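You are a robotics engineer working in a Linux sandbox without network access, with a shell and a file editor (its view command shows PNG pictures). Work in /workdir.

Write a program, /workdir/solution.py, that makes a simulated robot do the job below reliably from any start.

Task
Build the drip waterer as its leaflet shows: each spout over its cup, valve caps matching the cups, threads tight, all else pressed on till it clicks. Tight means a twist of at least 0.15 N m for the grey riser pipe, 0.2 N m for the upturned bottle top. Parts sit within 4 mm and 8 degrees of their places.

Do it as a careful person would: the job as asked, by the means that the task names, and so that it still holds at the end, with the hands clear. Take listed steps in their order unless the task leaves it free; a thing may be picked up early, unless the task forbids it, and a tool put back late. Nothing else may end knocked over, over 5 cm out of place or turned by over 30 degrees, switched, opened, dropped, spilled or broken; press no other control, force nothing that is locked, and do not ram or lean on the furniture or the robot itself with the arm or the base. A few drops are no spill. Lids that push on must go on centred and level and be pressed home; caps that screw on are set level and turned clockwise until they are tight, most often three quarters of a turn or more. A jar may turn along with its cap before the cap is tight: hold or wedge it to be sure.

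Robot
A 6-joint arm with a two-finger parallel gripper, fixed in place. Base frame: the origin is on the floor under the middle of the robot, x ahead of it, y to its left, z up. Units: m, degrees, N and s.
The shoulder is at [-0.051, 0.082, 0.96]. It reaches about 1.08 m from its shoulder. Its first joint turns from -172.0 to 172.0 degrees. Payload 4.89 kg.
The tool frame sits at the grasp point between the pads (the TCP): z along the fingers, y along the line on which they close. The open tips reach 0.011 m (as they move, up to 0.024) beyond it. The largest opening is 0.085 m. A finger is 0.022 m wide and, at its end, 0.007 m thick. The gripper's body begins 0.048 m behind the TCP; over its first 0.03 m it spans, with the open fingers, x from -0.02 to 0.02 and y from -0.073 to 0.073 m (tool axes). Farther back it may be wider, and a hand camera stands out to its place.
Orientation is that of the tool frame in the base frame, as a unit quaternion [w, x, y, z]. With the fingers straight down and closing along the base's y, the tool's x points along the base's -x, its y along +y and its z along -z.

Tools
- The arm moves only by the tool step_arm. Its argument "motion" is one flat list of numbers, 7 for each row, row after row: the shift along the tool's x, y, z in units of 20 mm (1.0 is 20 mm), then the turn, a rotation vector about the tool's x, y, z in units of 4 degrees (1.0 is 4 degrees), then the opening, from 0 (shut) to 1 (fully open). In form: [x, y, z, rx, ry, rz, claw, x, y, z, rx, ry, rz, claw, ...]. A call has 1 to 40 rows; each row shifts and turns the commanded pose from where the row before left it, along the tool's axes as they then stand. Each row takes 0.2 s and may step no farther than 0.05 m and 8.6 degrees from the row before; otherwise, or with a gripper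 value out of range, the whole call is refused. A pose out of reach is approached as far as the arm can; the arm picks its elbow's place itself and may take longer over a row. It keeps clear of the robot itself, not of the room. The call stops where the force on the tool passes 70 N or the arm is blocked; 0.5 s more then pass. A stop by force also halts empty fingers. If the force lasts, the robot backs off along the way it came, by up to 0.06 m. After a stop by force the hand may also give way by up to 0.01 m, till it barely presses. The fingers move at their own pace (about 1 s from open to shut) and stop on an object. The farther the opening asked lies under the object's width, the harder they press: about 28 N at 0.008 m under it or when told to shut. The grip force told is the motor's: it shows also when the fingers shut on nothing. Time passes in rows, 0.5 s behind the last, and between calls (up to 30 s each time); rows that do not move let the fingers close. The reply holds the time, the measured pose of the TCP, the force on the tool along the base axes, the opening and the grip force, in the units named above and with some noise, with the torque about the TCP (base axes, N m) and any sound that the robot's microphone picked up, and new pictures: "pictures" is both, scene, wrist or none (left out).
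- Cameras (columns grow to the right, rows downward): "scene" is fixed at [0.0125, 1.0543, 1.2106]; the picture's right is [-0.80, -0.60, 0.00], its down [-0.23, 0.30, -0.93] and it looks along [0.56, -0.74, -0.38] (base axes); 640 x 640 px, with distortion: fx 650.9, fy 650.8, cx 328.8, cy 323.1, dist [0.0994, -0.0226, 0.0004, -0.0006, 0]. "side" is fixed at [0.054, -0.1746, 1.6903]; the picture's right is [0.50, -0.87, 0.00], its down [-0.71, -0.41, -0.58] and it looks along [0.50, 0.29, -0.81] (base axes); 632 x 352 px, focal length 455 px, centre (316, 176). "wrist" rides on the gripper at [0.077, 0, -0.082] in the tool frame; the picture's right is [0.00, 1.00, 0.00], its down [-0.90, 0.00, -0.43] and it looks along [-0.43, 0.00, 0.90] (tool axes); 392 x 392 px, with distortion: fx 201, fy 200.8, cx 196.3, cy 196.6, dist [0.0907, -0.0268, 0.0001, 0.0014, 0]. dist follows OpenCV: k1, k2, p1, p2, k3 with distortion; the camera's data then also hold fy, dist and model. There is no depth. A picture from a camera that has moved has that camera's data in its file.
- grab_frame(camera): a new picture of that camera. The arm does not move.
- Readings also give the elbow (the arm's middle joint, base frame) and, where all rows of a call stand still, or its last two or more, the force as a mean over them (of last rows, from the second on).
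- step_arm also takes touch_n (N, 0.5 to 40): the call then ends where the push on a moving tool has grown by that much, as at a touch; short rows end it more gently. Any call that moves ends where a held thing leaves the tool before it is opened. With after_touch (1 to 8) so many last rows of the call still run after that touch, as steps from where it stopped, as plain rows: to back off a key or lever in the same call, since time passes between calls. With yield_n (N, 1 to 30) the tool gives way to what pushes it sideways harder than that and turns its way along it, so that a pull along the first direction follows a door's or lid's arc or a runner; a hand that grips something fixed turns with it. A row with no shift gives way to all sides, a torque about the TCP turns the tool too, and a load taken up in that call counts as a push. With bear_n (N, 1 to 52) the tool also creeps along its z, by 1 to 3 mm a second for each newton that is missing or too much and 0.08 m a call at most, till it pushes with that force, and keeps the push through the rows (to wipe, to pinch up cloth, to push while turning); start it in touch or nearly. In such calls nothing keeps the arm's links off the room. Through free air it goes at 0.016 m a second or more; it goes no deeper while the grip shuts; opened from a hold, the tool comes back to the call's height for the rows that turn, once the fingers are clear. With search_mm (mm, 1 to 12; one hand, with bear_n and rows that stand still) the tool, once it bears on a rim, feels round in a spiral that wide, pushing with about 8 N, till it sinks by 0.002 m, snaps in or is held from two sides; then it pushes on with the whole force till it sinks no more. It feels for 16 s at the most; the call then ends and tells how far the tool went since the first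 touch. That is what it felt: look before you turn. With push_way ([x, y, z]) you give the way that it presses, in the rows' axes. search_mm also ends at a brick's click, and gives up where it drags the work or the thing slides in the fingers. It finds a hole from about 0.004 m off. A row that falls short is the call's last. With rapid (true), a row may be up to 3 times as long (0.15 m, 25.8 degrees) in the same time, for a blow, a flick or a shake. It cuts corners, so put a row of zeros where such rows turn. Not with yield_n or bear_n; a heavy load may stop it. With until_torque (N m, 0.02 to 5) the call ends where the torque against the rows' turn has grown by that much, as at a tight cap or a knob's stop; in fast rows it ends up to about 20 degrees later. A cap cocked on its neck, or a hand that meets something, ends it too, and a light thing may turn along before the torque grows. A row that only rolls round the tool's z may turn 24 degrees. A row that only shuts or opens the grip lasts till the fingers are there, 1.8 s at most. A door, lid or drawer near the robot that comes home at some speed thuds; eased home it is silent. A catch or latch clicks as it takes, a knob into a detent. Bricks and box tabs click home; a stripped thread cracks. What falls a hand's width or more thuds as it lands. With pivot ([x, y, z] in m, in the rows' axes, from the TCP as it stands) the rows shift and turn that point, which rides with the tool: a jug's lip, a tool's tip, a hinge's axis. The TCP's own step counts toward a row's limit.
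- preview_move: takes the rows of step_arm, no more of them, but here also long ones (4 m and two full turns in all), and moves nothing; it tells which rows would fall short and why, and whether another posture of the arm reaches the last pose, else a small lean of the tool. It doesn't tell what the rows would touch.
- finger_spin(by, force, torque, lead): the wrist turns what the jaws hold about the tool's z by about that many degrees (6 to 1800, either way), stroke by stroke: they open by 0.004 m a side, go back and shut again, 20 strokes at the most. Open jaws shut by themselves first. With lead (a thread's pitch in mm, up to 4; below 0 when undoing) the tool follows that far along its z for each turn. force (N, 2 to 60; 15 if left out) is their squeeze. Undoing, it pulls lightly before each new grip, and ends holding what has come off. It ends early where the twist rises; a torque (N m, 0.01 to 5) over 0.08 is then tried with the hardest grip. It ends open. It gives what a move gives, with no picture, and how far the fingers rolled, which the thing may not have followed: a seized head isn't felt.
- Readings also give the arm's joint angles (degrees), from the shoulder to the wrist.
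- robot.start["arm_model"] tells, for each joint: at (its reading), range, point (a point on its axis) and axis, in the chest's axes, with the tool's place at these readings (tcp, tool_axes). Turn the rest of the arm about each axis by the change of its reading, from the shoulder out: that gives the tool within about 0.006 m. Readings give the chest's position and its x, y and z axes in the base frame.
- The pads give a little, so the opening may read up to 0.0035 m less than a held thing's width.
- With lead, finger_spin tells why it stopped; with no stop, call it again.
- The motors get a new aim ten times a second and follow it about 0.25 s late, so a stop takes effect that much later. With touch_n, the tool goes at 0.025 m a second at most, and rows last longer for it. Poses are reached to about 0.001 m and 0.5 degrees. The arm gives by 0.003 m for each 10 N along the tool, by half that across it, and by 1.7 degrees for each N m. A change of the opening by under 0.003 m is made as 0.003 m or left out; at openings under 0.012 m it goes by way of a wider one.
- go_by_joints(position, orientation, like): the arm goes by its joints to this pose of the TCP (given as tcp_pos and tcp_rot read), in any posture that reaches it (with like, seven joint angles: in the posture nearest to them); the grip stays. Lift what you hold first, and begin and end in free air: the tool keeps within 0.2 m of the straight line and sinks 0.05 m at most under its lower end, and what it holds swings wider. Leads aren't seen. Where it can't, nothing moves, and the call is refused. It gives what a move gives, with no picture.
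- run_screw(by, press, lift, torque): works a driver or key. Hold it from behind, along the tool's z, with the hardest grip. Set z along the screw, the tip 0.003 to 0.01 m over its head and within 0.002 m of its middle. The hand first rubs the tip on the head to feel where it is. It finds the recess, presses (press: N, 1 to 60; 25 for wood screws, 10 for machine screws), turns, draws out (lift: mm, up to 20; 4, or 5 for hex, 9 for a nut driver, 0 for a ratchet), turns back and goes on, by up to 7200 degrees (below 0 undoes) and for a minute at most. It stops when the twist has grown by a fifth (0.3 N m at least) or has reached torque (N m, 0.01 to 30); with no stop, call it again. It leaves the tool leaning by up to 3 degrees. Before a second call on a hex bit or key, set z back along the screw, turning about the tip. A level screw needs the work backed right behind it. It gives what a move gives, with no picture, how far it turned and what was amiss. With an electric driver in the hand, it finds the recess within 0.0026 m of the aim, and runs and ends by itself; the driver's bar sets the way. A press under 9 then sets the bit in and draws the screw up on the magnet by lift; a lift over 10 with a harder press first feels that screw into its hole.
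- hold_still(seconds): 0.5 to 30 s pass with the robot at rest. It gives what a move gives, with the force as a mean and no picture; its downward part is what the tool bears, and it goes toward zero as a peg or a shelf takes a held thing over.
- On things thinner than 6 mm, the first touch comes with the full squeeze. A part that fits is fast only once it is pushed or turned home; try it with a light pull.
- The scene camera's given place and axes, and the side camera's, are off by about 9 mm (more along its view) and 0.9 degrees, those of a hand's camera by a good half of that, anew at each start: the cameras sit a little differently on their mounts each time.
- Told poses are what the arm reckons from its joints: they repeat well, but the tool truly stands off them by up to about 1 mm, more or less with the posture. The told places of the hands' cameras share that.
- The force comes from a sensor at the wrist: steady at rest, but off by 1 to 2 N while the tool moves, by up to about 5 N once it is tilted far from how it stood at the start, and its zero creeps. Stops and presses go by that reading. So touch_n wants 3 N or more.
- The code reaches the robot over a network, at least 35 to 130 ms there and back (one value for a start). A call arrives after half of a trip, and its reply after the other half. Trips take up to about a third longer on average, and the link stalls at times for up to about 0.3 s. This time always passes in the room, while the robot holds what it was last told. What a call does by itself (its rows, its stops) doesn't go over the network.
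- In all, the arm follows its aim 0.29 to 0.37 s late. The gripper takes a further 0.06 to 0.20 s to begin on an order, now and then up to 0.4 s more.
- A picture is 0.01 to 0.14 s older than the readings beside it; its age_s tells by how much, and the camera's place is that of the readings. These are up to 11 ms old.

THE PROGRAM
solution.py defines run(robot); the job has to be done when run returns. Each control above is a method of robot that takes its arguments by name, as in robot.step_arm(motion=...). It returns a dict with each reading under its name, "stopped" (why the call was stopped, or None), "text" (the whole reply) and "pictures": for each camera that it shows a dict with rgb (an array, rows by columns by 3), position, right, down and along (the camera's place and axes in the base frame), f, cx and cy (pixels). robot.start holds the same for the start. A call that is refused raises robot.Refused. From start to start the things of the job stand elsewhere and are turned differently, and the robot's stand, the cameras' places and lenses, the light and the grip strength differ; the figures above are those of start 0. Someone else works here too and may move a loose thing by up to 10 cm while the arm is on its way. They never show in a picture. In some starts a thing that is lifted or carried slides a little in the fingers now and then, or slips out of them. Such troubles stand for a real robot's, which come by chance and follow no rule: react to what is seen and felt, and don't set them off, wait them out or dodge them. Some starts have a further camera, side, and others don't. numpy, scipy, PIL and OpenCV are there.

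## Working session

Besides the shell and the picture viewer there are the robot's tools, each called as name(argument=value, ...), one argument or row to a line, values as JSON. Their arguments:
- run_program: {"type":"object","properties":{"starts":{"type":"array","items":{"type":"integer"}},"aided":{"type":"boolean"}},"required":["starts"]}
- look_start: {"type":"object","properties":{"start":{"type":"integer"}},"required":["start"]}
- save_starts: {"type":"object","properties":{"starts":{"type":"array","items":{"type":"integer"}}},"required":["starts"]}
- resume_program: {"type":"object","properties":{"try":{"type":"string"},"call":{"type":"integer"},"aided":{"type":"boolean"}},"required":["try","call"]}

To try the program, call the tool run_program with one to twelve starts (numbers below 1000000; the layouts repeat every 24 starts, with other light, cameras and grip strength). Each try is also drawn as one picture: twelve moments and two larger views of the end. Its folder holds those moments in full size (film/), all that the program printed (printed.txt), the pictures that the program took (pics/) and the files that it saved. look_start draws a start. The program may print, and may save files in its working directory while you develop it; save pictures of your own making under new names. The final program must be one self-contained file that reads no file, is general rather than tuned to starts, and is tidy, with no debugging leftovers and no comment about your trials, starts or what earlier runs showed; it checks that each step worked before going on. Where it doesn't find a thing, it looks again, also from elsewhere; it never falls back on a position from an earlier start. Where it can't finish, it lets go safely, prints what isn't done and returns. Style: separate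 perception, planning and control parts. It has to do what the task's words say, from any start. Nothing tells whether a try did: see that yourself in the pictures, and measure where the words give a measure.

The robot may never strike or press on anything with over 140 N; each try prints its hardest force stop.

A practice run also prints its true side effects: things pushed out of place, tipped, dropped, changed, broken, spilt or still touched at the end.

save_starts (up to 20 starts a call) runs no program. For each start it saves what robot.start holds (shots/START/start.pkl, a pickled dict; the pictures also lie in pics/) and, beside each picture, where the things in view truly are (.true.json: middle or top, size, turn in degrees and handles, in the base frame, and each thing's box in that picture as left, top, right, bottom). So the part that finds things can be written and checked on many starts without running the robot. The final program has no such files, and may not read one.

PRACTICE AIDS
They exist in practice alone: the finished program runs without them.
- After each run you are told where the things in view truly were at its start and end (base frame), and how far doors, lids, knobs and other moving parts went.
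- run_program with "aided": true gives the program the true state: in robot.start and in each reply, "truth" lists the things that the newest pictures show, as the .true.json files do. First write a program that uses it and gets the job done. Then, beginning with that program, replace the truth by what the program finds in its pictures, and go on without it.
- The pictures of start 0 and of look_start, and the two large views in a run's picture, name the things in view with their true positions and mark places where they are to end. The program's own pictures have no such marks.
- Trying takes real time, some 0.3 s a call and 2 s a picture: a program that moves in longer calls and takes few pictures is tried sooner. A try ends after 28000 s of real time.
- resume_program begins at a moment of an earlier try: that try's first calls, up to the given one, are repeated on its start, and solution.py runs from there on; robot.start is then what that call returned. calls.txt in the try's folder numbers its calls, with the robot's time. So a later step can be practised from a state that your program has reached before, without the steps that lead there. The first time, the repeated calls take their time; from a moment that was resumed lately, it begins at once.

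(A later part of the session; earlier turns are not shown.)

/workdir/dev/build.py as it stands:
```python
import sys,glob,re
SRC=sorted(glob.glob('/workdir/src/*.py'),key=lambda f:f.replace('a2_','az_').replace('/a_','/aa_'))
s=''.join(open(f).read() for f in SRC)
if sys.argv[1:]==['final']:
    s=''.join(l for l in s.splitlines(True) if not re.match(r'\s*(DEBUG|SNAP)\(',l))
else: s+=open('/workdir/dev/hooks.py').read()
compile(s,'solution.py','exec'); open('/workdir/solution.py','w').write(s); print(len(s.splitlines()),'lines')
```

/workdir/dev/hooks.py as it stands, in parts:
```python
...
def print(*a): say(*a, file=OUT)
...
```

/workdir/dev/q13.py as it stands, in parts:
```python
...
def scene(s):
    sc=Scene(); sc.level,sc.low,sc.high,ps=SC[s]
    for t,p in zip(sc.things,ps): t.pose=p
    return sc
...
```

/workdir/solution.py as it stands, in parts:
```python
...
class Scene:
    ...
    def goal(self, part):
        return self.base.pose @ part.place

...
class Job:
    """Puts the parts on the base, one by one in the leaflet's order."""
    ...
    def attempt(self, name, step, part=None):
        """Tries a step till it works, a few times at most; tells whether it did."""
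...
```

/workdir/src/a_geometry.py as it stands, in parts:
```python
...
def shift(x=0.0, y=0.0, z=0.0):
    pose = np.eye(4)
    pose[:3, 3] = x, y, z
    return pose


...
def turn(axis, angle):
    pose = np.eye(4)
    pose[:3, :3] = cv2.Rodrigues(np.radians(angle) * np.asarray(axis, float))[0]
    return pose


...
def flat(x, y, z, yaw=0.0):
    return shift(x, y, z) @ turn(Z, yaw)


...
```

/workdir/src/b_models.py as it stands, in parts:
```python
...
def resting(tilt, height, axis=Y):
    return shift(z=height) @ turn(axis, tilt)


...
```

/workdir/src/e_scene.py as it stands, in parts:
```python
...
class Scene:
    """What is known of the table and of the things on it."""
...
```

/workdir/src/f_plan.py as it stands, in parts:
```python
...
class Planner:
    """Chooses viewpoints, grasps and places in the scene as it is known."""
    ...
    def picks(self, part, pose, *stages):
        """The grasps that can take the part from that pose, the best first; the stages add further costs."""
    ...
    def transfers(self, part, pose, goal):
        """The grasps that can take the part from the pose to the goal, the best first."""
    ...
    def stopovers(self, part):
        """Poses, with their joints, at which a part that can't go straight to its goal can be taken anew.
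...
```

View /workdir/v/a.png

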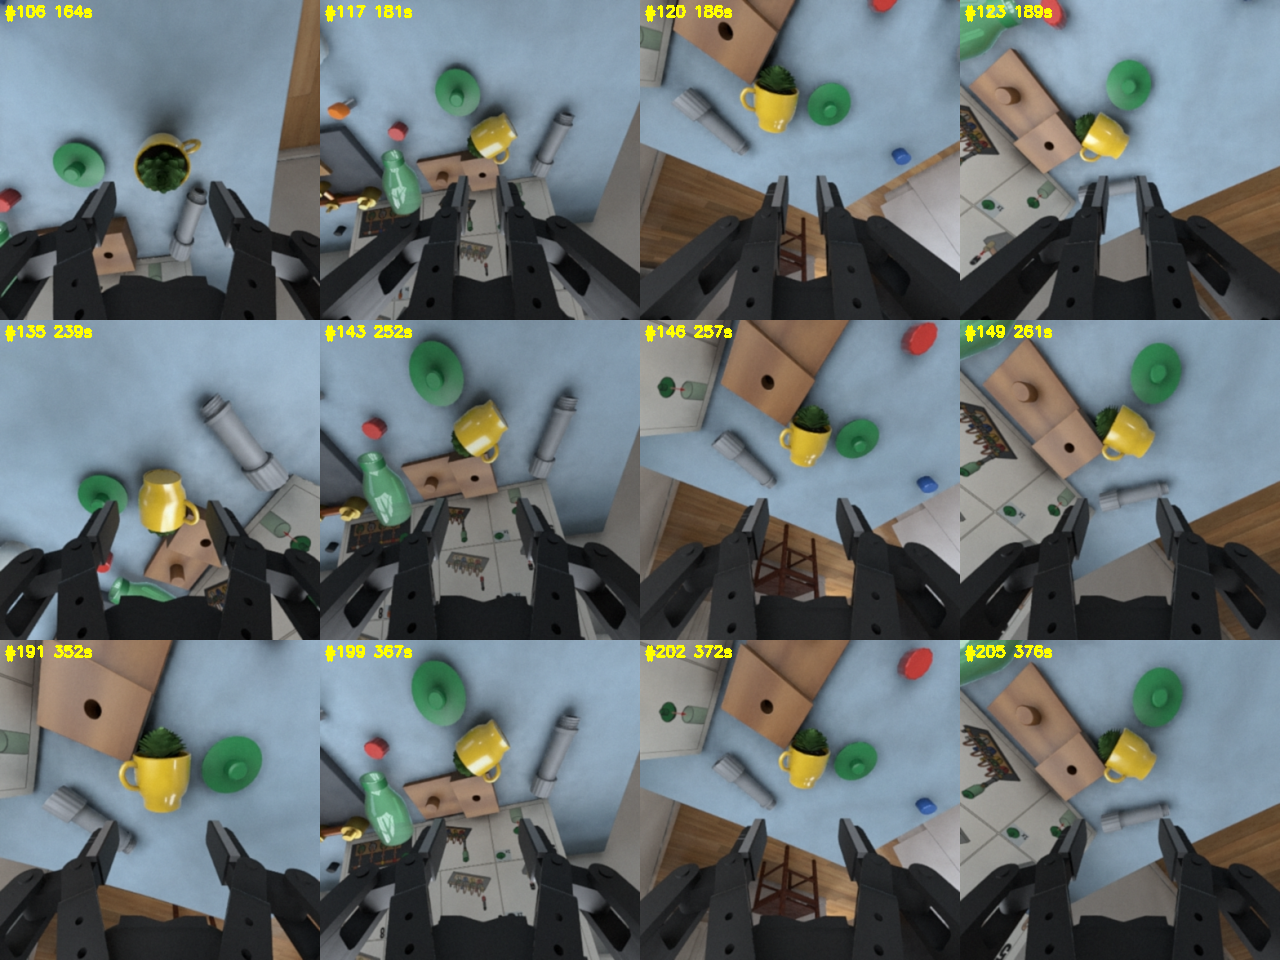

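```bash
cd /workdir && cat dev/hooks.py; ls dev; cat dev/x_rack.py; cat dev/sh.sh; cat dev/m.py
```

```text
# ---- development hooks
import pickle, time, traceback
np.set_printoptions(precision=4, suppress=True, linewidth=250, legacy='1.25')
LOG, TRUTH, STATE, MAXPICS = [], [], {}, 420
OUT = open('debug.txt', 'w', buffering=1); say = print
def print(*a): say(*a, file=OUT)
def DEBUG(*a): print('  %.0fs #%d' % (STATE['job'].arm.reading['time_s'], STATE['calls']), *a)
def SNAP(scout):
    if STATE['aided']: scout.look()
def true_centre(thing, pose):
    n = thing.name
    key = {'riser pipe': 'pipe', 'drain cap': 'drain', 'bottle top': 'bottle'}.get(n, n)
    if n.endswith('cup'): key = n.split()[0] + ' succ'
    if n.endswith('spout'): key = 'spout'
    c = [t for t in TRUTH if key in t['name']]
    mine = apply(pose, {'succ': [0.009, 0, 0.037], 'spout': [0.0285, 0, 0.055], 'base': [0, 0, 0.029]}.get(key.split()[-1], thing.kind.centre))
    return (min(c, key=lambda t: np.linalg.norm(t['centre'] - mine)) if c else None), mine
def ERR(thing, pose):
    if pose is None: return 'NONE'
    t, mine = true_centre(thing, pose)
    if t is None: return ''
    yaw = '' if thing.kind.symmetric else ' yaw %.1f' % wrap(heading(pose[:3, 0]) - t['yaw'] + 90 * (thing.kind is SPOUT))
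    return 'ERR %s tilt %.0f/%d%s' % (((mine - t['centre']) * 1000).round(1), angle_between(pose[:3, 2], Z), t['tilt'], yaw)
class Spy:
    def __init__(s, robot): s.r, s.start, s.Refused = robot, robot.start, robot.Refused
    def __getattr__(s, name):
        def call(**k):
            r = getattr(s.r, name)(**k); STATE['calls'] += 1
            if name == 'grab_frame':
                TRUTH[:] = r.get('truth') or []; j = STATE['job']
                if len(LOG) > MAXPICS: raise KeyboardInterrupt
                import sys
                f = sys._getframe(); names = []
                while f: names.append(f.f_code.co_name); f = f.f_back
                LOG.append(dict(call=STATE['calls'], by=names[3:7], picture=r['pictures']['wrist'], opening=j.arm.opening, truth=list(TRUTH), poses=[t.pose for t in j.scene.things],
                                correction=j.scout.camera.correction, hold=j.hand.hold, held=j.hand.part and j.hand.part.name, table=(j.scene.level, j.scene.low, j.scene.high)))
            elif name == 'preview_move':
                if 'short' in r['text']: DEBUG('PREVIEW', r['text'][:200])
            else:
                extra = [l for l in r['text'].splitlines() if l.split(':')[0] not in ('time_s', 'tcp_pos', 'tcp_rot', 'ft_force', 'torque', 'opening', 'finger_force', 'joint angles', 'elbow', 'chest position', 'chest axes', 'mean force') and not l.startswith('joints allow') and 'changed by as much' not in l]
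                if extra: DEBUG('TEXT', ' | '.join(extra)[:300])
            return r
        return call
def run(robot):
    t0 = time.time(); STATE.update(calls=0, aided='truth' in robot.start)
    job = STATE['job'] = Job(Spy(robot))
    try: job.run()
    except BaseException: print(traceback.format_exc())
    pickle.dump(LOG, open('log.pkl', 'wb'))
    for f in (print, say): f('END', [p.name for p in job.scene.parts if not p.fixed], 'robot %.0fs real %.0fs cpu %.0fs pics %d' % (job.arm.reading['time_s'], time.time() - t0, time.process_time(), len(LOG)))
b1.py
b2.py
b3.py
b4.py
b5.py
b6.py
b7.py
b8.py
build.py
cal.pkl
cal2.pkl
ed.py
ef.py
fin.py
h1.py
hand.py
hooks.py
k1.py
k2.py
light.py
lint.py
m.py
mkhand.py
p1.py
p2.py
q1.py
q10.py
q11.py
q12.py
q13.py
q14.py
q15.py
q16.py
q2.py
q20.py
q21.py
q22.py
q23.py
q24.py
q25.py
q3.py
q4.py
q5.py
q6.py
q7.py
q8.py
q9.py
r1.py
r1.sh
r2.py
r3.py
r4.py
r5.py
r6.py
r7.py
scenes.pkl
see.py
sh.sh
stat.py
t1.py
t10.py
t11.py
t12.py
t13.py
t14.py
t15.py
t16.py
t17.py
t18.py
t19.py
t2.py
t20.py
t21.py
t22.py
t23.py
t3.py
t4.py
t5.py
t6.py
t7.py
t8.py
t9.py
wp.py
x0.pkl
x_drop.py
x_rack.py
x_slip.py
xhead.py


def run(robot):
    arm = Arm.__new__(Arm); arm.robot, arm.reading, arm.offsets, arm.sounds = robot, robot.start, [np.zeros(3)], []
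    arm.aim, arm.asked = arm.pose, arm.opening
    scene = Scene(); scene.level, scene.low, scene.high = 0.72, np.array([0.36, -0.37]), np.array([0.98, 0.88])
    hand = Hand(arm, Planner(scene)); part = scene.parts[11]; part.pose = flat(0.880, -0.1465, 0.732, 86)
    jam = hand.is_jammed
    def spy(): print('load', round(hand.tare - arm.reading['ft_force'][2], 1), arm.pose[:3, 3].round(4)); return jam()
    hand.is_jammed = spy
    hand.close_on(part, arm.aim, 0.010); hand.lift_off(); print('believed', apply(part.pose, [0.0285, 0, 0.055]).round(4))
#!/bin/bash
# brief of a run: troubles and odd lines
for d in /workdir/runs/$1_start${2:-*}; do echo "## $(basename $d)"; python3 - $d <<'P'
import sys,re
import os
L=open(sys.argv[1]+('/debug.txt' if os.path.exists(sys.argv[1]+'/debug.txt') else '/printed.txt')).read().splitlines(); part=''
for l in L:
    if '=====' in l: part=l.split('===== ')[1]; continue
    show=not l.startswith('  ') or 'PREVIEW' in l or 'searched' in l or 'borne' in l or 'pushed 40' in l or 'NOTE' in l
    if 'TEXT' in l and not re.search(r'TEXT (heard: snap$|stopped in row \d+: the torque)',l): show=True
    m=re.search(r'ERR \[(.*?)\] tilt (\d+)/(\d+)( yaw (.*))?',l)
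    if m and 'survey' not in l and (max(abs(float(x)) for x in m[1].split())>2 or abs(int(m[2])-int(m[3]))>3 or abs(float(m[5] or 0))>4): show=True
    if 'check ' in l and 'None' in l: show=True
    m=re.search(r'confirm .*? (\d\.\d+) moved',l)
    if m and float(m[1])<0.48: show=True
    if show and not l.startswith('    ') and not l.startswith('  File'): print(part[:9].ljust(9),l[:200])
P
done
import sys,pickle,glob,time; sys.path.insert(0,'/workdir'); sys.path.insert(0,'/workdir/dev')
SRC=sorted(glob.glob('/workdir/src/*.py'),key=lambda f:f.replace('a2_','az_').replace('/a_','/aa_'))
exec(compile(''.join(open(f).read() for f in SRC),'all','exec'))
np.set_printoptions(precision=4,suppress=True,linewidth=200)
LOGS={int(f.split('start')[1].split('/')[0]):f for f in glob.glob('/workdir/runs/01[67]_start*/log.pkl')}
def load(f):
    L=pickle.load(open(LOGS.get(f,f),'rb')); cam=Camera(L[0][2]); V=[]; T={}
    for tag,d,p,t in L:
        v=View(cam,p,d['opening']); v.tag=tag; v.truth=t; V.append(v)
        for x in t or []: T[(x['name'],tuple(x['centre']))]=x
    return cam,V,list(T.values())
def tile(ims,cols,f='v/a.png'):
    h=max(i.shape[0] for i in ims); w=max(i.shape[1] for i in ims)
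    M=np.zeros(((len(ims)+cols-1)//cols*h,cols*w,3),np.uint8)
    for k,i in enumerate(ims): M[k//cols*h:k//cols*h+i.shape[0],k%cols*w:k%cols*w+i.shape[1]]=i
    cv2.imwrite('/workdir/'+f,M)
def draw(v,P,scale=3,crop=None,at=None):
    im=cv2.resize(v.rgb[...,::-1],None,fx=scale,fy=scale,interpolation=cv2.INTER_CUBIC)
    uv=v.project(P) if len(P) else np.zeros((0,2))
    for u in (uv+0.5)*scale-0.5:
        if abs(u).max()<5000: cv2.circle(im,(int(round(u[0])),int(round(u[1]))),1,(255,0,255),-1)
    if crop:
        m=(((np.median(uv,0) if at is None else v.project(np.array([at]))[0])+.5)*scale).astype(int); im=cv2.copyMakeBorder(im,crop,crop,crop,crop,0); m=np.clip(m,0,int(392*scale)); im=im[m[1]:m[1]+2*crop,m[0]:m[0]+2*crop]
    return im
def true_pose(t):
    n=t['name']; c=np.array(t['centre'])
    if 'cup' in n: return flat(c[0],c[1],0.72,t['yaw'])@shift(-0.009)
    if 'spout' in n: return flat(c[0],c[1],0.732,t['yaw']-90)@shift(-0.0285)
    if t['tilt']>4: 
        P=turn(Z,t['yaw'])@turn(Y,t['tilt']); return shift(*c)@P@shift(0,0,-(0.055 if 'pipe' in n else 0.0205))
    return flat(c[0],c[1],t['foot_top_z'][0],t['yaw'])
def DEBUG(*a):
    if VERB: print('   ',*a)
VERB=False; STATE={}
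def truth_for(th,T):
    key={'riser pipe':'pipe','base':'base','strainer':'strainer','drain cap':'drain'}.get(th.name)
    if th.name.endswith('cup'): key=th.name.split()[0]+' succ'
    if 'valve' in th.name: key=th.name
    if 'spout' in th.name and 'rack' not in th.name: key='spout'
    c=[t for t in T if key and key in t['name']]
    if not c or th.pose is None: return None
    return min((true_pose(t) for t in c),key=lambda P:np.linalg.norm(P[:3,3]-th.pose[:3,3]))
def err(th,T):
    P=truth_for(th,T)
    if P is None: return ''
    return ' err %s tilt %.1f yaw %.1f'%(np.round((th.centre-apply(P,th.kind.centre))*1000,1),angle_between(P[:3,2],th.pose[:3,2]),0 if th.kind.symmetric else wrap(heading(th.pose[:3,0])-heading(P[:3,0])))
def overlay(sc,v,scale=2):
    P=[apply(t.pose,outline(t.kind,t.pose,v,sc.solids(t))[0]) for t in sc.things if t.pose is not None]
    im=cv2.resize(v.rgb[...,::-1],None,fx=scale,fy=scale,interpolation=cv2.INTER_CUBIC)
    for u in np.round((v.project(np.concatenate(P))+0.5)*scale-0.5).astype(int):
        if 0<=u.min() and u.max()<392*scale: im[u[1],u[0]]=(255,0,255)
    return im
def loadrun(n,start=None):
    f=glob.glob('/workdir/runs/%03d_start%s/log.pkl'%(n,'*' if start is None else start))[0]
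    L=pickle.load(open(f,'rb')); cam=Camera(L[0]['picture'])
    for e in L: e['view']=View(cam,e['picture'],e['opening'])
    cam.correction=L[-1]['correction']
    return cam,L
def scene_of(e):
    sc=Scene(); sc.level,sc.low,sc.high=e['table']
    for t,p in zip(sc.things,e['poses']): t.pose=p
    return sc
def named(sc,n): return [t for t in sc.things if t.name==n][0]
def ERR(*a): return ''
def rawrun(n,start):
    """views of a final-build run by call number (opening guessed open unless given later)"""
    import json
    r='/workdir/runs/%03d_start%d/'%(n,start)
    files=sorted(glob.glob(r+'pics/*_wrist.png'),key=lambda f:int(f.split('/')[-1].split('_')[0]))[1:]
    calls=[int(l.split()[0]) for l in open(r+'calls.txt') if 'grab_frame' in l]
    P={}
    for c,f in zip(calls,files): P[c]=dict(json.load(open(f[:-3]+'json')),file=f)
    def pic(c): return dict(P[c],rgb=cv2.imread(P[c]['file'])[...,::-1].copy())
    return calls,pic
def resurvey(calls,pic,n):
    cam=Camera(pic(calls[0])); V=[View(cam,pic(c),0.085) for c in calls[:n]]; sc=Scene()
    sc.find_table(V[:4],np.arange(0.4,0.96,0.02)); sc.find_base(V[:n-6]); sc.settle(sc.leaflet,sc.search(sc.leaflet,sc.plan_view(V[:n-6],0.006)))
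    sc.calibrate(V); sc.find_things(V); return cam,V,sc
```

```bash
cd /workdir && cat src/e_scene.py
```

```text
def turned_to_handle(kind, pose, views, others):
    """The cup's pose, turned to where its handle stands out from its body."""
    body, handle = Solids.join(shape.solids for shape in kind.shapes[:-1]).grown(0.001).moved(pose), kind.shapes[-1]
    poses = [pose @ turn(Z, yaw) for yaw in range(0, 360, 4)]
    points = np.concatenate([apply(turned, handle.points) for turned in poses])
    total, count = np.zeros((2, len(points)))
    for view in views:
        pixels = view.project(points)
        seen = view.camera.inside(pixels) & ~body.hide(points + 0.1 * unit(points - view.eye), view.eye)
        seen &= ~Solids.join([others, view.hand]).hide(points, view.eye)
        total += seen * view.likeness(handle.colour, pixels)
        count += seen
    share = total.reshape(len(poses), -1).sum(axis=1) / (count.reshape(len(poses), -1).sum(axis=1) + 4)
    return poses[np.argmax(share - 0.4 * (np.roll(share, 3) + np.roll(share, -3)))]


def hole_down(kind, pose, views, others):
    """The cap's pose, turned over if its dark hole shows at the wrong end."""
    def darkness(end):
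        total, count = 0.02, 0.1
        spots = apply(end, Lathe.spin(np.repeat([[0.0012, 0], [0.0078, 0]], 8, axis=0), np.arange(16) * np.pi / 4))
        for view in views:
            facing, pixels = -end[:3, 2] @ unit(view.eye - end[:3, 3]), view.project(spots)
            hidden = Solids.join([others, view.hand]).hide(spots + 0.003 * unit(view.eye - spots), view.eye)
            if facing > 0.2 and view.camera.inside(pixels).all() and not hidden.any():
                middle, ring = np.median(sample(view.image, pixels).mean(axis=1).reshape(2, 8), axis=1)
                total, count = total + facing * (1 - middle / (ring + 1)), count + facing
        return total / count

    DEBUG("ends", round(darkness(pose), 2), round(darkness(pose @ shift(z=kind.top) @ FLIP), 2))
    return max(pose, pose @ shift(z=kind.top) @ FLIP, key=darkness)


def bend_shows(pose, view, redness, reach):
    """Up to 1, how much of the rim of the spout's tube has copper within it and none without, at that reach."""
    tube, angles = SPOUT.shapes[1], np.arange(16)[:, None] * np.pi / 8
    beads = apply(pose, tube.points)
    rays, distances = unit(beads - view.eye), np.linalg.norm(beads - view.eye, axis=1)
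    up = unit(np.cross(rays, view.tool[:3, 1]))
    out = (up[:, None] * np.cos(angles) + np.cross(rays, up)[:, None] * np.sin(angles)).reshape(-1, 3)
    rim = np.repeat(beads, len(angles), axis=0) + tube.radius * out
    free = (unit(rim - view.eye) @ rays.T < np.cos(0.96 * tube.radius / distances)).all(axis=1)
    pixels = view.project(rim[free])
    step = reach * unit(view.project(rim[free] + 1e-4 * out[free]) - pixels)
    seen = view.camera.inside(pixels) & ~view.hand.hide(rim[free], view.eye)
    drops = sample(redness, pixels - step) - sample(redness, pixels + step)
    return np.clip(drops / 0.1, -0.3, 1)[seen].sum() / (seen.sum() + 15)


def faces_camera(hold):
    """Whether a spout that is held so has its bend close before the camera."""
    return hold[0, 0] > 0.7 and hold[2, 2] < -0.8


def slid_spout(pose, view):
    """The pose of a held spout if its bend shows that it has moved in the fingers, else None."""
    tool = inverse(pose) @ view.tool
    across, closing, out = tool[:3, :3].T
    pivot, usual = shift(z=tool[2, 3] - 0.019), np.array([0.007, 0.002, 7, 4])
    red, green, random = view.image[..., 0], view.image[..., 1], np.random.default_rng(0)

    def moved(slide, aside, nod, spin):
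        return pose @ pivot @ shift(*slide * out + aside * across) @ turn(closing, nod) @ turn(Z, spin) @ inverse(pivot)

    guesses = random.normal([0.7, 0, 0, 0], [1, 0.3, 1.3, 1], (400, 4))
    for spread in np.geomspace(0.4, 0.03, 16):
        reach = 1 + 10 * spread
        redness = cv2.GaussianBlur(np.clip((red - green) / (red + green + 10), 0, 0.2), (0, 0), 0.6 * reach)
        scores = [bend_shows(moved(*guess * usual), view, redness, reach) - 0.01 * np.abs(guess).sum()
                  for guess in guesses]
        best = guesses[np.argsort(scores)[::-1][:10]]
        guesses = np.r_[best, random.normal(np.repeat(best, 6, axis=0), spread)]
    found = moved(*best[0] * usual)
    DEBUG("in hand", (best[0] * usual * [1000, 1000, 1, 1]).round(1), round(max(scores), 2), round(apart(SPOUT, pose, found) * 1000, 1))
    return found if max(scores) > 0.3 and apart(SPOUT, pose, found) > 0.0055 else None


class Scene:
    """What is known of the table and of the things on it."""

    def __init__(self):
        self.base, self.rack = Thing("base", BASE), Thing("spout rack", RACK)
        self.block, self.leaflet = Thing("block", BLOCK), Thing("leaflet", LEAFLET)
        self.parts = [Thing(*step) for step in leaflet_steps()]
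        riser = self.parts[-4:]
        for below, above in zip(riser, riser[1:]):
            above.beneath = below
        self.things = [self.base, self.leaflet, self.rack, self.block, *self.parts]
        self.level, self.low, self.high = 0.0, None, None

    @property
    def room(self):
        """The table, and the wall behind it with its window sill."""
        (x0, y0), (x1, y1), z = self.low, self.high, self.level
        return Solids.join([cuboid((x0, x1), (y0, y1), (z - 0.1, z)), cuboid((x1, x1 + 0.1), (-2, 2), (0, z + 0.2)),
                            cuboid((x1 + 0.02, x1 + 0.1), (-2, 2), (0, 2)),
                            cuboid((x1 - SILL_DEPTH, x1 + 0.1), (-2, 2), z + SILL_HEIGHTS)])

    @property
    def sill_gap(self):
        """How far the riser's place is in front of the window sill."""
        return self.high[0] - SILL_DEPTH - apply(self.base.pose, [STUD_X, VALVE_ROW, 0])[0]

    def solids(self, *without):
        return Solids.join(thing.solids for thing in self.things if thing.pose is not None and thing not in without)

    def goal(self, part):
        return self.base.pose @ part.place

    def is_seated(self, part, pose):
        """Whether the part at that pose is on its seat, though it may not be home yet, nor a spout turned true."""
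        off = inverse(self.goal(part)) @ pose
        turned = angle_between(off[:3, 2], Z) if part.kind.symmetric else gap(off, np.eye(4))[1]
        aside, askew = (0.0045, 8) if part.clicked or part.fixed else (0.0045, 20) if part.kind is SPOUT else (0.003, 5)
        return np.hypot(*off[:2, 3]) < aside and -aside < off[2, 3] < part.joint.play + 0.001 and turned < askew

    def find_table(self, views, levels):
        """Takes the level at which the views agree best about the table, and the table's extent there."""
        plan = PlanView(views, (-0.1, -1.0), (1.3, 1.3), 0.01)

        def blur(z):
            share = plan.share("table", z)[sum(row[1].astype(int) for row in plan.sightings(z)) > 1]
            return (share @ (1 - share) + 1) / (share.sum() + 1)

        self.level = min(levels, key=blur)
        mask = cv2.morphologyEx(np.uint8(plan.share("table", self.level) > 0.5), cv2.MORPH_OPEN, np.ones((3, 3)))
        count, labels, stats, _ = cv2.connectedComponentsWithStats(cv2.dilate(mask, np.ones((1, 11))))
        if count > 1:
            cells = plan.grid[mask * labels == 1 + stats[1:, cv2.CC_STAT_AREA].argmax()][:, :2]
            self.low, self.high = cells.min(axis=0) - 0.005, cells.max(axis=0) + 0.005
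        return count > 1

    def plan_view(self, views, cell, around=SHOULDER, reach=9.0):
        """A plan view of the whole table, or of that reach round a point."""
        centre = np.clip(around[:2], self.low, self.high)
        return PlanView(views, np.maximum(centre - reach, self.low), np.minimum(centre + reach, self.high), cell)

    def views_of(self, thing, pose, views, count=5):
        """The nearest views that show the thing at that pose."""
        centre, others = apply(pose, thing.kind.centre[None]), self.solids(thing)

        def shows(view):
            return (view.camera.inside(view.project(centre))[0]
                    and not Solids.join([others, view.hand]).hide(centre + 0.02 * unit(view.eye - centre), view.eye)[0])

        return sorted(filter(shows, views), key=lambda view: np.linalg.norm(view.eye - centre))[:count]

    def roominess(self, thing, pose):
        """From 0 to 1, how free of other things the part would be, but for what may slide on or into them."""
        if thing.name.endswith("cap"):
            core = CAP_WALL
        elif thing.kind is SPOUT:
            core = SPOUT.shapes[1].points
        elif thing.joint is not None and pose[2, 2] <= 0.9:
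            core = thing.kind.spheres[:, :3]
        else:
            return 1.0
        return (self.solids(thing).distance(apply(pose, core)) > 0).mean() ** 2

    def quality(self, thing, pose, views):
        """From 0 to 1, how well the views bear the pose out. A part must neither float nor be sunk in things."""
        kind = thing.kind
        edges, colours, amount = agreement(kind, pose, views, self.solids(thing))
        quality = edges * np.sqrt(colours) * amount / (amount + 5)
        if thing.joint is None:
            return quality
        height = bottom(kind.spheres, pose) - self.level
        gaps = self.solids(thing, self.leaflet).distance(apply(pose, kind.spheres[:, :3])) - kind.spheres[:, 3]
        is_borne = height > (-0.004 if kind.symmetric else -0.008) and min(height, *gaps) < 0.008
        return quality * (1 if is_borne else 0.6) * self.roominess(thing, pose)

    def try_pose(self, thing, pose, views, freedom=SLIDING):
        """Fits the thing from that pose on; gives the fit's quality, the pose and the views used."""
        kind, others = thing.kind, self.solids(thing)
        if not views:
            return 0.0, pose, views
        if kind is SPOUT:
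            yaws = (0, -8, 8, -16, 16) if freedom is not FREE and pose[2, 2] > 0.9 else [0]
            poses = [fit(kind, pose @ turn(Z, yaw), views, others, freedom, (4, 3, 2, 1.5)) for yaw in yaws]
            return max(((self.quality(thing, pose, views), pose, views) for pose in poses), key=first)
        reaches = (10, 8, 6, 4) if freedom is FREE or thing.joint is None else (6, 4)
        pose = fit(kind, fit(kind, pose, views, others, freedom, reaches, by_colour=True), views, others, freedom)
        if thing.name.endswith("cup"):
            pose = fit(kind, turned_to_handle(kind, pose, views, others), views, others, freedom, (2, 1.5))
        return self.quality(thing, pose, views), pose, views

    def rests_near(self, part, pose):
        """The poses near that one in which the part would rest, each with the freedom that is left to it.

        A cap or the strainer gets all of its attitudes, for its stubby head looks much alike in them.
        """
        kind = part.kind
        head = kind.grips[0][0] * Z if kind is STRAINER else kind.centre
        for rest, _, _ in kind.rests[:2] if kind is not SPOUT else [(UPRIGHT, [], 0), kind.rests[0]]:
            up = pose[:3, :3] @ apply(turn(Z, heading(pose[2, :3]) - heading(rest[2, :3])), rest[2, :3])
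            options = [turn(unit(np.cross(up, Z)), angle_between(up, Z)) @ pose] * (angle_between(up, Z) < 20)
            if part.name.endswith("cap") or kind is STRAINER:
                options = [turn(Z, yaw) @ rest for yaw in range(0, 360 if kind is STRAINER else 180, 30)]
            for option in options if rest[2, 3] else options[:1]:
                option = shift(*apply(pose, head) - apply(option, head)) @ option
                drop = option[2, 3] - self.level - rest[2, 3]
                yield (raised(option, -drop), SLIDING) if abs(drop) < 0.004 else (option, LEVEL)

    def fit_freely(self, part, pose, views):
        """Like try_pose in any attitude. A slim spout is easily missed, so a doubtful fit is shaken and done anew."""
        row, random = self.try_pose(part, pose, views, FREE), np.random.default_rng(0)
        for _ in range(30):
            if part.kind is not SPOUT or not 0.15 < row[0] < 0.6:
                break
            centre = shift(*apply(row[1], part.kind.centre))
            shaken = centre @ twist(random.normal(0, np.repeat([0.003, 0.1], 3))) @ inverse(centre) @ row[1]
            row = max(row, self.try_pose(part, shaken, views, FREE), key=first)
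        return row

    def refine(self, thing, pose, views, upset=False):
        """Like try_pose, for a part that may also lie propped up on something, or anyhow if it is upset."""
        kind = thing.kind
        if kind is SPOUT and pose[2, 2] > 0.9 and gap(pose, goal := self.goal(thing))[0] < 0.01:
            seat = goal @ turn(Z, heading((inverse(goal) @ pose)[:3, 0]))
            row = max((self.try_pose(thing, seat @ lean, views) for lean in (UPRIGHT, LOOSE_SPOUT)), key=first)
            free = self.try_pose(thing, row[1], views, FREE)
            row = free if free[0] > row[0] + 0.06 else row
            if row[0] > kind.sure:
                return row
        if thing.joint is None or not (upset or kind in (BOTTLE, PIPE, STRAINER)):
            return self.try_pose(thing, pose, views)
        free = self.fit_freely(thing, pose, views)
        starts = [start for near in [pose, free[1]][:1 + (apart(kind, pose, free[1]) > 0.003)]
                  for start in self.rests_near(thing, near)]
        row = max((self.try_pose(thing, start, views, freedom) for start, freedom in starts), key=first,
                  default=(0.0, pose, views))
        free = max(free, self.try_pose(thing, row[1], views, FREE), key=first)
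        margin = 0.1 if free[1][2, 2] > 0.7 else 0.04
        stands = free[1][2, 2] > 0.99 and abs(free[1][2, 3] - self.level) < 0.004
        if free[0] > row[0] + margin and (not starts or not stands and apart(kind, row[1], free[1]) > 0.003):
            row = free
        if thing.name.endswith("cap"):
            return row[0], hole_down(kind, row[1], views, self.solids(thing)), views
        return row

    def search(self, thing, plan, empty=(), tries=6, upset=False):
        """The best fit among the places where the colours suit the thing, but for those known to be empty."""
        taken, upset = Solids.join([self.solids(thing), *empty]), upset and thing.joint is not None
        best = 0.0, None, []
        for method in (plan.candidates, plan.tumbled)[:1 + upset]:
            found = [(score * self.roominess(thing, pose), pose)
                     for score, pose in method(thing.kind, self.level, taken, 3 * tries)]
            found.sort(key=first, reverse=True)
            for score, pose in found[:tries]:
                if best[0] > thing.kind.sure + 0.1 and score < 0.75 * found[0][0]:
                    break
                best = max(best, self.refine(thing, pose, self.views_of(thing, pose, plan.views), upset), key=first)
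        return best

    def is_perched(self, part):
        """Whether it is a round part that lies on another thing, from where it could roll away."""
        return (part.kind in (BOTTLE, PIPE) and part.pose is not None and abs(part.pose[2, 2]) < 0.5
                and part.centre[2] > self.level + part.kind.rests[1][0][2, 3] + 0.005)

    def is_on_rack(self, part):
        return part.kind is SPOUT and not part.fixed and part.pose is not None and self.rack.pose is not None \
            and any(apart(SPOUT, part.pose, along(peg[:3, 3], Z) @ turn(Z, heading(part.pose[:3, 0]))) < 0.008
                    for peg in pegs_of(self.rack.pose))

    def settle(self, thing, row, least=0.25):
        """Takes a fit that is good enough as the thing's pose; the base and the rack take their parts along."""
        quality, pose = row[:2]
        if quality <= least:
            return False
        if thing is self.rack and thing.pose is not None:
            pose = min(pose, pose @ RACK_TURNED, key=lambda option: gap(option, thing.pose)[1])
        for part in self.parts:
            if thing is self.base and part.fixed or thing is self.rack and self.is_on_rack(part):
                part.pose = pose @ inverse(thing.pose) @ part.pose
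        thing.quality, thing.pose = quality, pose
        return True

    def find_base(self, views):
        self.find_table(views, self.level + np.arange(-0.06, 0.061, 0.01))
        _, pose, near = self.search(self.base, self.plan_view(views, 0.006), tries=2)
        if pose is None:
            return False
        pose = fit(BASE, pose, near, Solids(), LEVEL, (10, 8, 6, 4, 3, 2, 1.5), calibrate=True)
        self.level = pose[2, 3]
        return self.settle(self.base, (self.quality(self.base, pose, near), pose))

    def calibrate(self, views):
        """Fits the base and the camera's mount together; the base also gives the table's true level.

        A doubtful fit is done anew from other guesses of the mount. Tells whether the fit is good enough to work by.
        """
        base, camera, random = self.base, views[0].camera, np.random.default_rng(0)
        near, reaches = self.views_of(base, base.pose, views, 12), (12, 10, 8, 8, 6, 6, 5, 5, 4, 3, 2, 1.5, 1.5)
        best = 0.0, base.pose, camera.correction
        for _ in range(12):
            pose = fit(BASE, best[1], near, self.solids(base), LEVEL, reaches, calibrate=True)
            best = max(best, (self.quality(base, pose, near), pose, camera.correction), key=first)
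            if best[0] > 0.7:
                break
            camera.correction = best[2] @ shift(*random.normal(0, 0.006, 3))
        camera.correction = best[2]
        return self.settle(base, best, 0.55) and self.find_table(views, [base.pose[2, 3]])

    def find_things(self, views):
        """Finds the large things first, since they hide the small ones, and the block anew behind the bottle."""
        coarse, fine = self.plan_view(views, 0.006), self.plan_view(views, 0.003)
        loose = sorted((part for part in self.parts if part.kind is not SPOUT), key=lambda part: -part.kind.radius)
        for thing in (self.leaflet, self.rack, self.block, *loose):
            found = self.settle(thing, self.search(thing, coarse if thing.kind.radius > 0.05 else fine))
            if found and thing is self.rack:
                self.find_spouts(views)
        if self.block.pose is not None:
            starts = [self.block.pose @ turn(Z, yaw) for yaw in (0, -10, 10, -20, 20)]
            near = self.views_of(self.block, self.block.pose, views)
            self.settle(self.block, max((self.try_pose(self.block, pose, near) for pose in starts), key=first))
        DEBUG("survey", [(t.name, round(t.quality, 2), ERR(t, t.pose)) for t in self.things])

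    def find_spouts(self, views):
        """The spouts stand on the pegs of the rack, which looks much the same from either side without them."""
        spouts = [part for part in self.parts if part.kind is SPOUT]
        racks = [self.rack.pose, self.rack.pose @ RACK_TURNED]
        for thing in (self.rack, *spouts):
            thing.pose = None
        rows = [[self.try_pose(spouts[0], peg, self.views_of(spouts[0], peg, views)) for peg in pegs_of(rack)]
                for rack in racks]
        side = np.argmax([sum(row[0] for row in pegs) for pegs in rows])
        self.rack.pose = racks[side]
        for spout, row in zip(spouts, rows[side]):
            self.settle(spout, row, 0.15)

    def checked(self, thing, view):
        """The thing's pose with the small correction that one view can give, or None if the view shows it gone.

        The base is held to more: its fittings are so much alike that it fits fairly even where it is not.
        """
        others, is_base = self.solids(thing), thing.kind is BASE
        if agreement(thing.kind, thing.pose, [view], others)[2] < 15:
            return thing.pose
        freedom = SLIDING if is_base or thing.pose[2, 2] < 0.9 else SLIDING[:2]
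        pose = fit(thing.kind, thing.pose, [view], others, freedom, (4, 3, 2, 1.5))
        before, after = self.quality(thing, thing.pose, [view]), self.quality(thing, pose, [view])
        moved = np.linalg.norm(apply(pose, thing.kind.centre) - thing.centre)
        DEBUG("checked", round(before, 2), round(after, 2), round(moved * 1000, 1))
        gain, least, leeway = (0, BASE.sure, 0) if is_base else (0.1, 0.25, 0.003)
        if moved < 0.0015 and after > max(before + gain, least):
            return pose
        return thing.pose if before > max(after - 0.15, least - 0.05) or (after > least and moved < leeway) else None
```

```bash
cd /workdir && python dev/build.py && cat > dev/u1.py <<'E'
exec(open('/workdir/dev/m.py').read())
sc=Scene(); sc.level,sc.low,sc.high=0.72,np.array([0.22,-0.25]),np.array([0.84,1.0])
sc.base.pose=flat(0.564,0.295,0.72,-92); part=sc.parts[1]; P=Planner(sc)
for roll in (58,-58,140,-140,90,180):
  for yaw in (0,90,180,270):
    part.pose=flat(0.355,0.524,0.72,yaw)@resting(90,0.027)@turn(Z,roll)@shift(z=-0.03)
    t=time.time(); picks=list(itertools.islice(P.picks(part,part.pose),200))
    s=next(P.stopovers(part),None)
    g=next(P.transfers(part,part.pose,s[0]))[1] if s else None
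    print(roll,yaw,len(picks),sorted({(g.key[0],abs(g.lean)) for _,g in picks}), None if s is None else (s[0][2,2].round(2),g.key), round(time.time()-t,1))
E
python dev/u1.py
```

```text
2458 lines
58 0 200 [(0.004, 35), (0.004, 45), (0.004, 55), (0.004, 70), (0.004, 90), (0.004, 110), (0.004, 125), (0.004, 145), (0.033, 35), (0.033, 45), (0.033, 55), (0.033, 70), (0.033, 90), (0.033, 110), (0.033, 125), (0.033, 145)] (np.float64(1.0), (0.033, 0.009, 0.008, -45, None)) 1.1
58 90 200 [(0.004, 35), (0.004, 45), (0.004, 55), (0.004, 70), (0.004, 90), (0.004, 110), (0.004, 125), (0.004, 145), (0.033, 35), (0.033, 45), (0.033, 55), (0.033, 70), (0.033, 90), (0.033, 110), (0.033, 125), (0.033, 145)] (np.float64(1.0), (0.033, 0.009, 0.008, -45, None)) 1.1
58 180 200 [(0.004, 35), (0.004, 45), (0.004, 55), (0.004, 70), (0.004, 90), (0.004, 110), (0.004, 125), (0.004, 145), (0.033, 35), (0.033, 45), (0.033, 55), (0.033, 70), (0.033, 90), (0.033, 110), (0.033, 125), (0.033, 145)] (np.float64(1.0), (0.033, 0.009, 0.008, -45, None)) 1.1
58 270 200 [(0.004, 35), (0.004, 45), (0.004, 55), (0.004, 70), (0.004, 90), (0.004, 110), (0.004, 125), (0.004, 145), (0.033, 35), (0.033, 45), (0.033, 55), (0.033, 70), (0.033, 90), (0.033, 110), (0.033, 125), (0.033, 145)] (np.float64(1.0), (0.033, 0.009, 0.008, 45, None)) 1.1
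-58 0 200 [(0.004, 35), (0.004, 45), (0.004, 55), (0.004, 70), (0.004, 90), (0.004, 110), (0.004, 125), (0.004, 145), (0.033, 35), (0.033, 45), (0.033, 55), (0.033, 70), (0.033, 90), (0.033, 110), (0.033, 125), (0.033, 145)] (np.float64(1.0), (0.033, 0.009, 0.008, -45, None)) 1.1
-58 90 200 [(0.004, 35), (0.004, 45), (0.004, 55), (0.004, 70), (0.004, 90), (0.004, 110), (0.004, 125), (0.004, 145), (0.033, 35), (0.033, 45), (0.033, 55), (0.033, 70), (0.033, 90), (0.033, 110), (0.033, 125), (0.033, 145)] (np.float64(1.0), (0.033, 0.009, 0.008, -45, None)) 1.1
-58 180 200 [(0.004, 35), (0.004, 45), (0.004, 55), (0.004, 70), (0.004, 90), (0.004, 110), (0.004, 125), (0.004, 145), (0.033, 35), (0.033, 45), (0.033, 55), (0.033, 70), (0.033, 90), (0.033, 110), (0.033, 125), (0.033, 145)] (np.float64(1.0), (0.033, 0.009, 0.008, 45, None)) 1.1
-58 270 200 [(0.004, 35), (0.004, 45), (0.004, 55), (0.004, 70), (0.004, 90), (0.004, 110), (0.004, 125), (0.004, 145), (0.033, 35), (0.033, 45), (0.033, 55), (0.033, 70), (0.033, 90), (0.033, 110), (0.033, 125), (0.033, 145)] (np.float64(1.0), (0.033, 0.009, 0.008, 45, None)) 1.1
140 0 200 [(0.004, 35), (0.004, 45), (0.004, 55), (0.004, 70), (0.004, 90), (0.004, 110), (0.004, 125), (0.004, 145), (0.033, 35), (0.033, 45), (0.033, 55), (0.033, 70), (0.033, 90), (0.033, 110), (0.033, 125), (0.033, 145)] (np.float64(1.0), (0.033, 0.009, 0.008, -45, None)) 1.2
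140 90 200 [(0.004, 35), (0.004, 45), (0.004, 55), (0.004, 70), (0.004, 90), (0.004, 110), (0.004, 125), (0.004, 145), (0.033, 35), (0.033, 45), (0.033, 55), (0.033, 70), (0.033, 90), (0.033, 110), (0.033, 125), (0.033, 145)] (np.float64(1.0), (0.033, 0.009, 0.008, -45, None)) 1.2
140 180 200 [(0.004, 35), (0.004, 45), (0.004, 55), (0.004, 70), (0.004, 90), (0.004, 110), (0.004, 125), (0.004, 145), (0.033, 35), (0.033, 45), (0.033, 55), (0.033, 70), (0.033, 90), (0.033, 110), (0.033, 125), (0.033, 145)] (np.float64(1.0), (0.033, 0.009, 0.008, 45, None)) 1.2
140 270 200 [(0.004, 35), (0.004, 45), (0.004, 55), (0.004, 70), (0.004, 90), (0.004, 110), (0.004, 125), (0.004, 145), (0.033, 35), (0.033, 45), (0.033, 55), (0.033, 70), (0.033, 90), (0.033, 110), (0.033, 125), (0.033, 145)] (np.float64(1.0), (0.033, 0.009, 0.008, 45, None)) 1.2
-140 0 200 [(0.004, 35), (0.004, 45), (0.004, 55), (0.004, 70), (0.004, 90), (0.004, 110), (0.004, 125), (0.004, 145), (0.033, 35), (0.033, 45), (0.033, 55), (0.033, 70), (0.033, 90), (0.033, 110), (0.033, 125), (0.033, 145)] (np.float64(1.0), (0.033, 0.009, 0.008, -45, None)) 1.2
-140 90 200 [(0.004, 35), (0.004, 45), (0.004, 55), (0.004, 70), (0.004, 90), (0.004, 110), (0.004, 125), (0.004, 145), (0.033, 35), (0.033, 45), (0.033, 55), (0.033, 70), (0.033, 90), (0.033, 110), (0.033, 125), (0.033, 145)] (np.float64(1.0), (0.033, 0.009, 0.008, 45, None)) 1.2
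-140 180 200 [(0.004, 35), (0.004, 45), (0.004, 55), (0.004, 70), (0.004, 90), (0.004, 110), (0.004, 125), (0.004, 145), (0.033, 35), (0.033, 45), (0.033, 55), (0.033, 70), (0.033, 90), (0.033, 110), (0.033, 125), (0.033, 145)] (np.float64(1.0), (0.033, 0.009, 0.008, 45, None)) 1.2
-140 270 200 [(0.004, 35), (0.004, 45), (0.004, 55), (0.004, 70), (0.004, 90), (0.004, 110), (0.004, 125), (0.004, 145), (0.033, 35), (0.033, 45), (0.033, 55), (0.033, 70), (0.033, 90), (0.033, 110), (0.033, 125), (0.033, 145)] (np.float64(1.0), (0.033, 0.009, 0.008, 45, None)) 1.2
90 0 182 [(0.004, 35), (0.004, 45), (0.004, 55), (0.004, 70), (0.004, 90), (0.004, 110), (0.004, 125), (0.004, 145), (0.033, 35), (0.033, 45), (0.033, 55), (0.033, 70), (0.033, 90), (0.033, 110), (0.033, 125), (0.033, 145)] (np.float64(1.0), (0.033, 0.009, 0.008, -45, None)) 1.6
90 90 172 [(0.004, 35), (0.004, 45), (0.004, 55), (0.004, 70), (0.004, 90), (0.004, 110), (0.004, 125), (0.004, 145), (0.033, 35), (0.033, 45), (0.033, 55), (0.033, 70), (0.033, 90), (0.033, 110), (0.033, 125), (0.033, 145)] (np.float64(1.0), (0.033, 0.009, 0.008, -45, None)) 1.5
90 180 172 [(0.004, 35), (0.004, 45), (0.004, 55), (0.004, 70), (0.004, 90), (0.004, 110), (0.004, 125), (0.004, 145), (0.033, 35), (0.033, 45), (0.033, 55), (0.033, 70), (0.033, 90), (0.033, 110), (0.033, 125), (0.033, 145)] (np.float64(1.0), (0.033, 0.009, 0.008, 55, None)) 1.6
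90 270 170 [(0.004, 35), (0.004, 45), (0.004, 55), (0.004, 70), (0.004, 90), (0.004, 110), (0.004, 125), (0.004, 145), (0.033, 35), (0.033, 45), (0.033, 55), (0.033, 70), (0.033, 90), (0.033, 110), (0.033, 125), (0.033, 145)] (np.float64(1.0), (0.033, 0.009, 0.008, 55, None)) 1.6
180 0 200 [(0.004, 35), (0.004, 45), (0.004, 55), (0.004, 70), (0.004, 90), (0.004, 110), (0.004, 125), (0.004, 145), (0.033, 35), (0.033, 45), (0.033, 55), (0.033, 70), (0.033, 90), (0.033, 110), (0.033, 125), (0.033, 145)] (np.float64(1.0), (0.033, 0.009, 0.008, 55, None)) 1.1
180 90 200 [(0.004, 35), (0.004, 45), (0.004, 55), (0.004, 70), (0.004, 90), (0.004, 110), (0.004, 125), (0.004, 145), (0.033, 35), (0.033, 45), (0.033, 55), (0.033, 70), (0.033, 90), (0.033, 110), (0.033, 125), (0.033, 145)] (np.float64(1.0), (0.033, 0.009, 0.008, 45, None)) 1.1
180 180 200 [(0.004, 35), (0.004, 45), (0.004, 55), (0.004, 70), (0.004, 90), (0.004, 110), (0.004, 125), (0.004, 145), (0.033, 35), (0.033, 45), (0.033, 55), (0.033, 70), (0.033, 90), (0.033, 110), (0.033, 125), (0.033, 145)] (np.float64(1.0), (0.033, 0.009, 0.008, 45, None)) 1.1
180 270 200 [(0.004, 35), (0.004, 45), (0.004, 55), (0.004, 70), (0.004, 90), (0.004, 110), (0.004, 125), (0.004, 145), (0.033, 35), (0.033, 45), (0.033, 55), (0.033, 70), (0.033, 90), (0.033, 110), (0.033, 125), (0.033, 145)] (np.float64(1.0), (0.033, 0.009, 0.008, 45, None)) 1.1
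```

```bash
cd /workdir && cat > dev/x_cup.py <<'E'


def only_cup(self):
    self.attempt("survey", self.scout.survey)
    part = self.scene.parts[1]; self.scene.parts[0].fixed = True; self.scene.parts[0].pose = self.scene.goal(self.scene.parts[0])
    part.failures = 1
    self.attempt(part.name, functools.partial(self.install, part), part)
Job.run = only_cup
MAXPICS = 130
E
python dev/build.py && cat dev/x_cup.py >> solution.py; grep -n "upset" src/*.py | grep -v "upset=\|, upset" 
```

```text
2458 lines
src/e_perceive.py:23:    def upset(self):
src/e_scene.py:218:        """Like try_pose, for a part that may also lie propped up on something, or anyhow if it is upset."""
src/e_scene.py:227:        if thing.joint is None or not (upset or kind in (BOTTLE, PIPE, STRAINER)):
src/e_scene.py:247:        for method in (plan.candidates, plan.tumbled)[:1 + upset]:
src/h_skills.py:330:            row = self.inspect(thing, thing.pose, thing.upset)
src/h_skills.py:338:                yield self.inspect(thing, thing.pose, thing.upset)
```

resume_program(
  try="043_start185",
  call=116,
  aided=true,
)

```text
start 185: the program crashed; ended at 181 s after 0 calls; force stops 0; side effects: none; picture: runs/044_start185/film.png
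truly, at the start (base frame, m): slate waterer base middle [0.564, 0.295, 0.749], turned -92.0 degrees; red succulent cup middle [0.392, 0.275, 0.757], turned 160.0 degrees; orange strainer middle [0.464, 0.533, 0.74], turned -3.0 degrees; blue succulent cup middle [0.411, 0.041, 0.757], turned -124.0 degrees; white succulent cup middle [0.385, 0.529, 0.757], turned -147.0 degrees; yellow succulent cup middle [0.478, 0.795, 0.757], turned 112.0 degrees; blue valve cap middle [0.32, 0.674, 0.73], turned 106.0 degrees; yellow valve cap middle [0.317, 0.191, 0.73], turned -29.0 degrees; copper spout middle [0.592, -0.051, 0.787], turned -170.0 degrees; copper spout middle [0.533, -0.061, 0.787], turned -170.0 degrees; copper spout middle [0.651, -0.04, 0.787], turned -170.0 degrees; white valve cap middle [0.31, 0.13, 0.73], turned 102.0 degrees; copper spout middle [0.711, -0.03, 0.787], turned -170.0 degrees; black drain cap middle [0.757, 0.268, 0.73], turned -101.0 degrees; grey riser pipe middle [0.594, 0.805, 0.735], turned 158.0 degrees; red valve cap middle [0.515, 0.575, 0.73], turned 103.0 degrees
truly, at the end (base frame, m): slate waterer base middle [0.564, 0.295, 0.749], turned -92.0 degrees; red succulent cup middle [0.519, 0.387, 0.775], turned -151.0 degrees; orange strainer middle [0.464, 0.533, 0.74], turned -3.0 degrees; blue succulent cup middle [0.411, 0.041, 0.757], turned -124.0 degrees; white succulent cup middle [0.385, 0.529, 0.757], turned -147.0 degrees; yellow succulent cup middle [0.555, 0.715, 0.751], turned 24.0 degrees; blue valve cap middle [0.32, 0.674, 0.73], turned 106.0 degrees; yellow valve cap middle [0.317, 0.191, 0.73], turned -29.0 degrees; copper spout middle [0.592, -0.051, 0.787], turned -170.0 degrees; copper spout middle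 [0.533, -0.061, 0.787], turned -170.0 degrees; copper spout middle [0.651, -0.04, 0.787], turned -170.0 degrees; white valve cap middle [0.31, 0.13, 0.73], turned 102.0 degrees; copper spout middle [0.711, -0.03, 0.787], turned -170.0 degrees; black drain cap middle [0.757, 0.268, 0.73], turned -101.0 degrees; grey riser pipe middle [0.594, 0.805, 0.735], turned 158.0 degrees; red valve cap middle [0.515, 0.575, 0.73], turned 103.0 degrees
Traceback (most recent call last):
  File "solution.py", line 2454, in run
    job = STATE['job'] = Job(Spy(robot))
                         ~~~^^^^^^^^^^^^
  File "solution.py", line 2209, in __init__
    self.scene, self.arm = Scene(), Arm(robot)
                                    ~~~^^^^^^^
  File "solution.py", line 1724, in __init__
    self.note_offset(robot.start["pictures"]["wrist"])
                     ~~~~~~~~~~~~~~~~~~~~~~~^^^^^^^^^
KeyError: 'wrist'
```

resume_program(
  try="043_start185",
  call=117,
  aided=true,
)

```text
start 185: the program ran to its end; ended at 809 s after 325 calls; force stops 0; side effects: none; picture: runs/045_start185/film.png
truly, at the start (base frame, m): slate waterer base middle [0.564, 0.295, 0.749], turned -92.0 degrees; red succulent cup middle [0.392, 0.275, 0.757], turned 160.0 degrees; orange strainer middle [0.464, 0.533, 0.74], turned -3.0 degrees; blue succulent cup middle [0.411, 0.041, 0.757], turned -124.0 degrees; white succulent cup middle [0.385, 0.529, 0.757], turned -147.0 degrees; yellow succulent cup middle [0.478, 0.795, 0.757], turned 112.0 degrees; blue valve cap middle [0.32, 0.674, 0.73], turned 106.0 degrees; yellow valve cap middle [0.317, 0.191, 0.73], turned -29.0 degrees; copper spout middle [0.592, -0.051, 0.787], turned -170.0 degrees; copper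 spout middle [0.533, -0.061, 0.787], turned -170.0 degrees; copper spout middle [0.651, -0.04, 0.787], turned -170.0 degrees; white valve cap middle [0.31, 0.13, 0.73], turned 102.0 degrees; copper spout middle [0.711, -0.03, 0.787], turned -170.0 degrees; black drain cap middle [0.757, 0.268, 0.73], turned -101.0 degrees; grey riser pipe middle [0.594, 0.805, 0.735], turned 158.0 degrees; red valve cap middle [0.515, 0.575, 0.73], turned 103.0 degrees
truly, at the end (base frame, m): slate waterer base middle [0.564, 0.295, 0.749], turned -92.0 degrees; red succulent cup middle [0.519, 0.387, 0.775], turned -151.0 degrees; orange strainer middle [0.464, 0.533, 0.74], turned -3.0 degrees; blue succulent cup middle [0.411, 0.041, 0.757], turned -124.0 degrees; white succulent cup middle [0.385, 0.529, 0.757], turned -147.0 degrees; yellow succulent cup middle [0.516, 0.312, 0.775], turned -151.0 degrees; blue valve cap middle [0.32, 0.674, 0.73], turned 106.0 degrees; yellow valve cap middle [0.317, 0.191, 0.73], turned -29.0 degrees; copper spout middle [0.592, -0.051, 0.787], turned -170.0 degrees; copper spout middle [0.533, -0.061, 0.787], turned -170.0 degrees; copper spout middle [0.651, -0.04, 0.787], turned -170.0 degrees; white valve cap middle [0.31, 0.13, 0.73], turned 102.0 degrees; copper spout middle [0.711, -0.03, 0.787], turned -170.0 degrees; black drain cap middle [0.757, 0.268, 0.73], turned -101.0 degrees; grey riser pipe middle [0.594, 0.805, 0.735], turned 158.0 degrees; red valve cap middle [0.515, 0.575, 0.73], turned 103.0 degrees
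END ['blue cup', 'white cup', 'red valve cap', 'yellow valve cap', 'blue valve cap', 'white valve cap', "red cup's spout", "yellow cup's spout", "blue cup's spout", "white cup's spout", 'drain cap', 'riser pipe', 'strainer', 'bottle top', 'lid'] robot 809s real 484s cpu 120s pics 93
```

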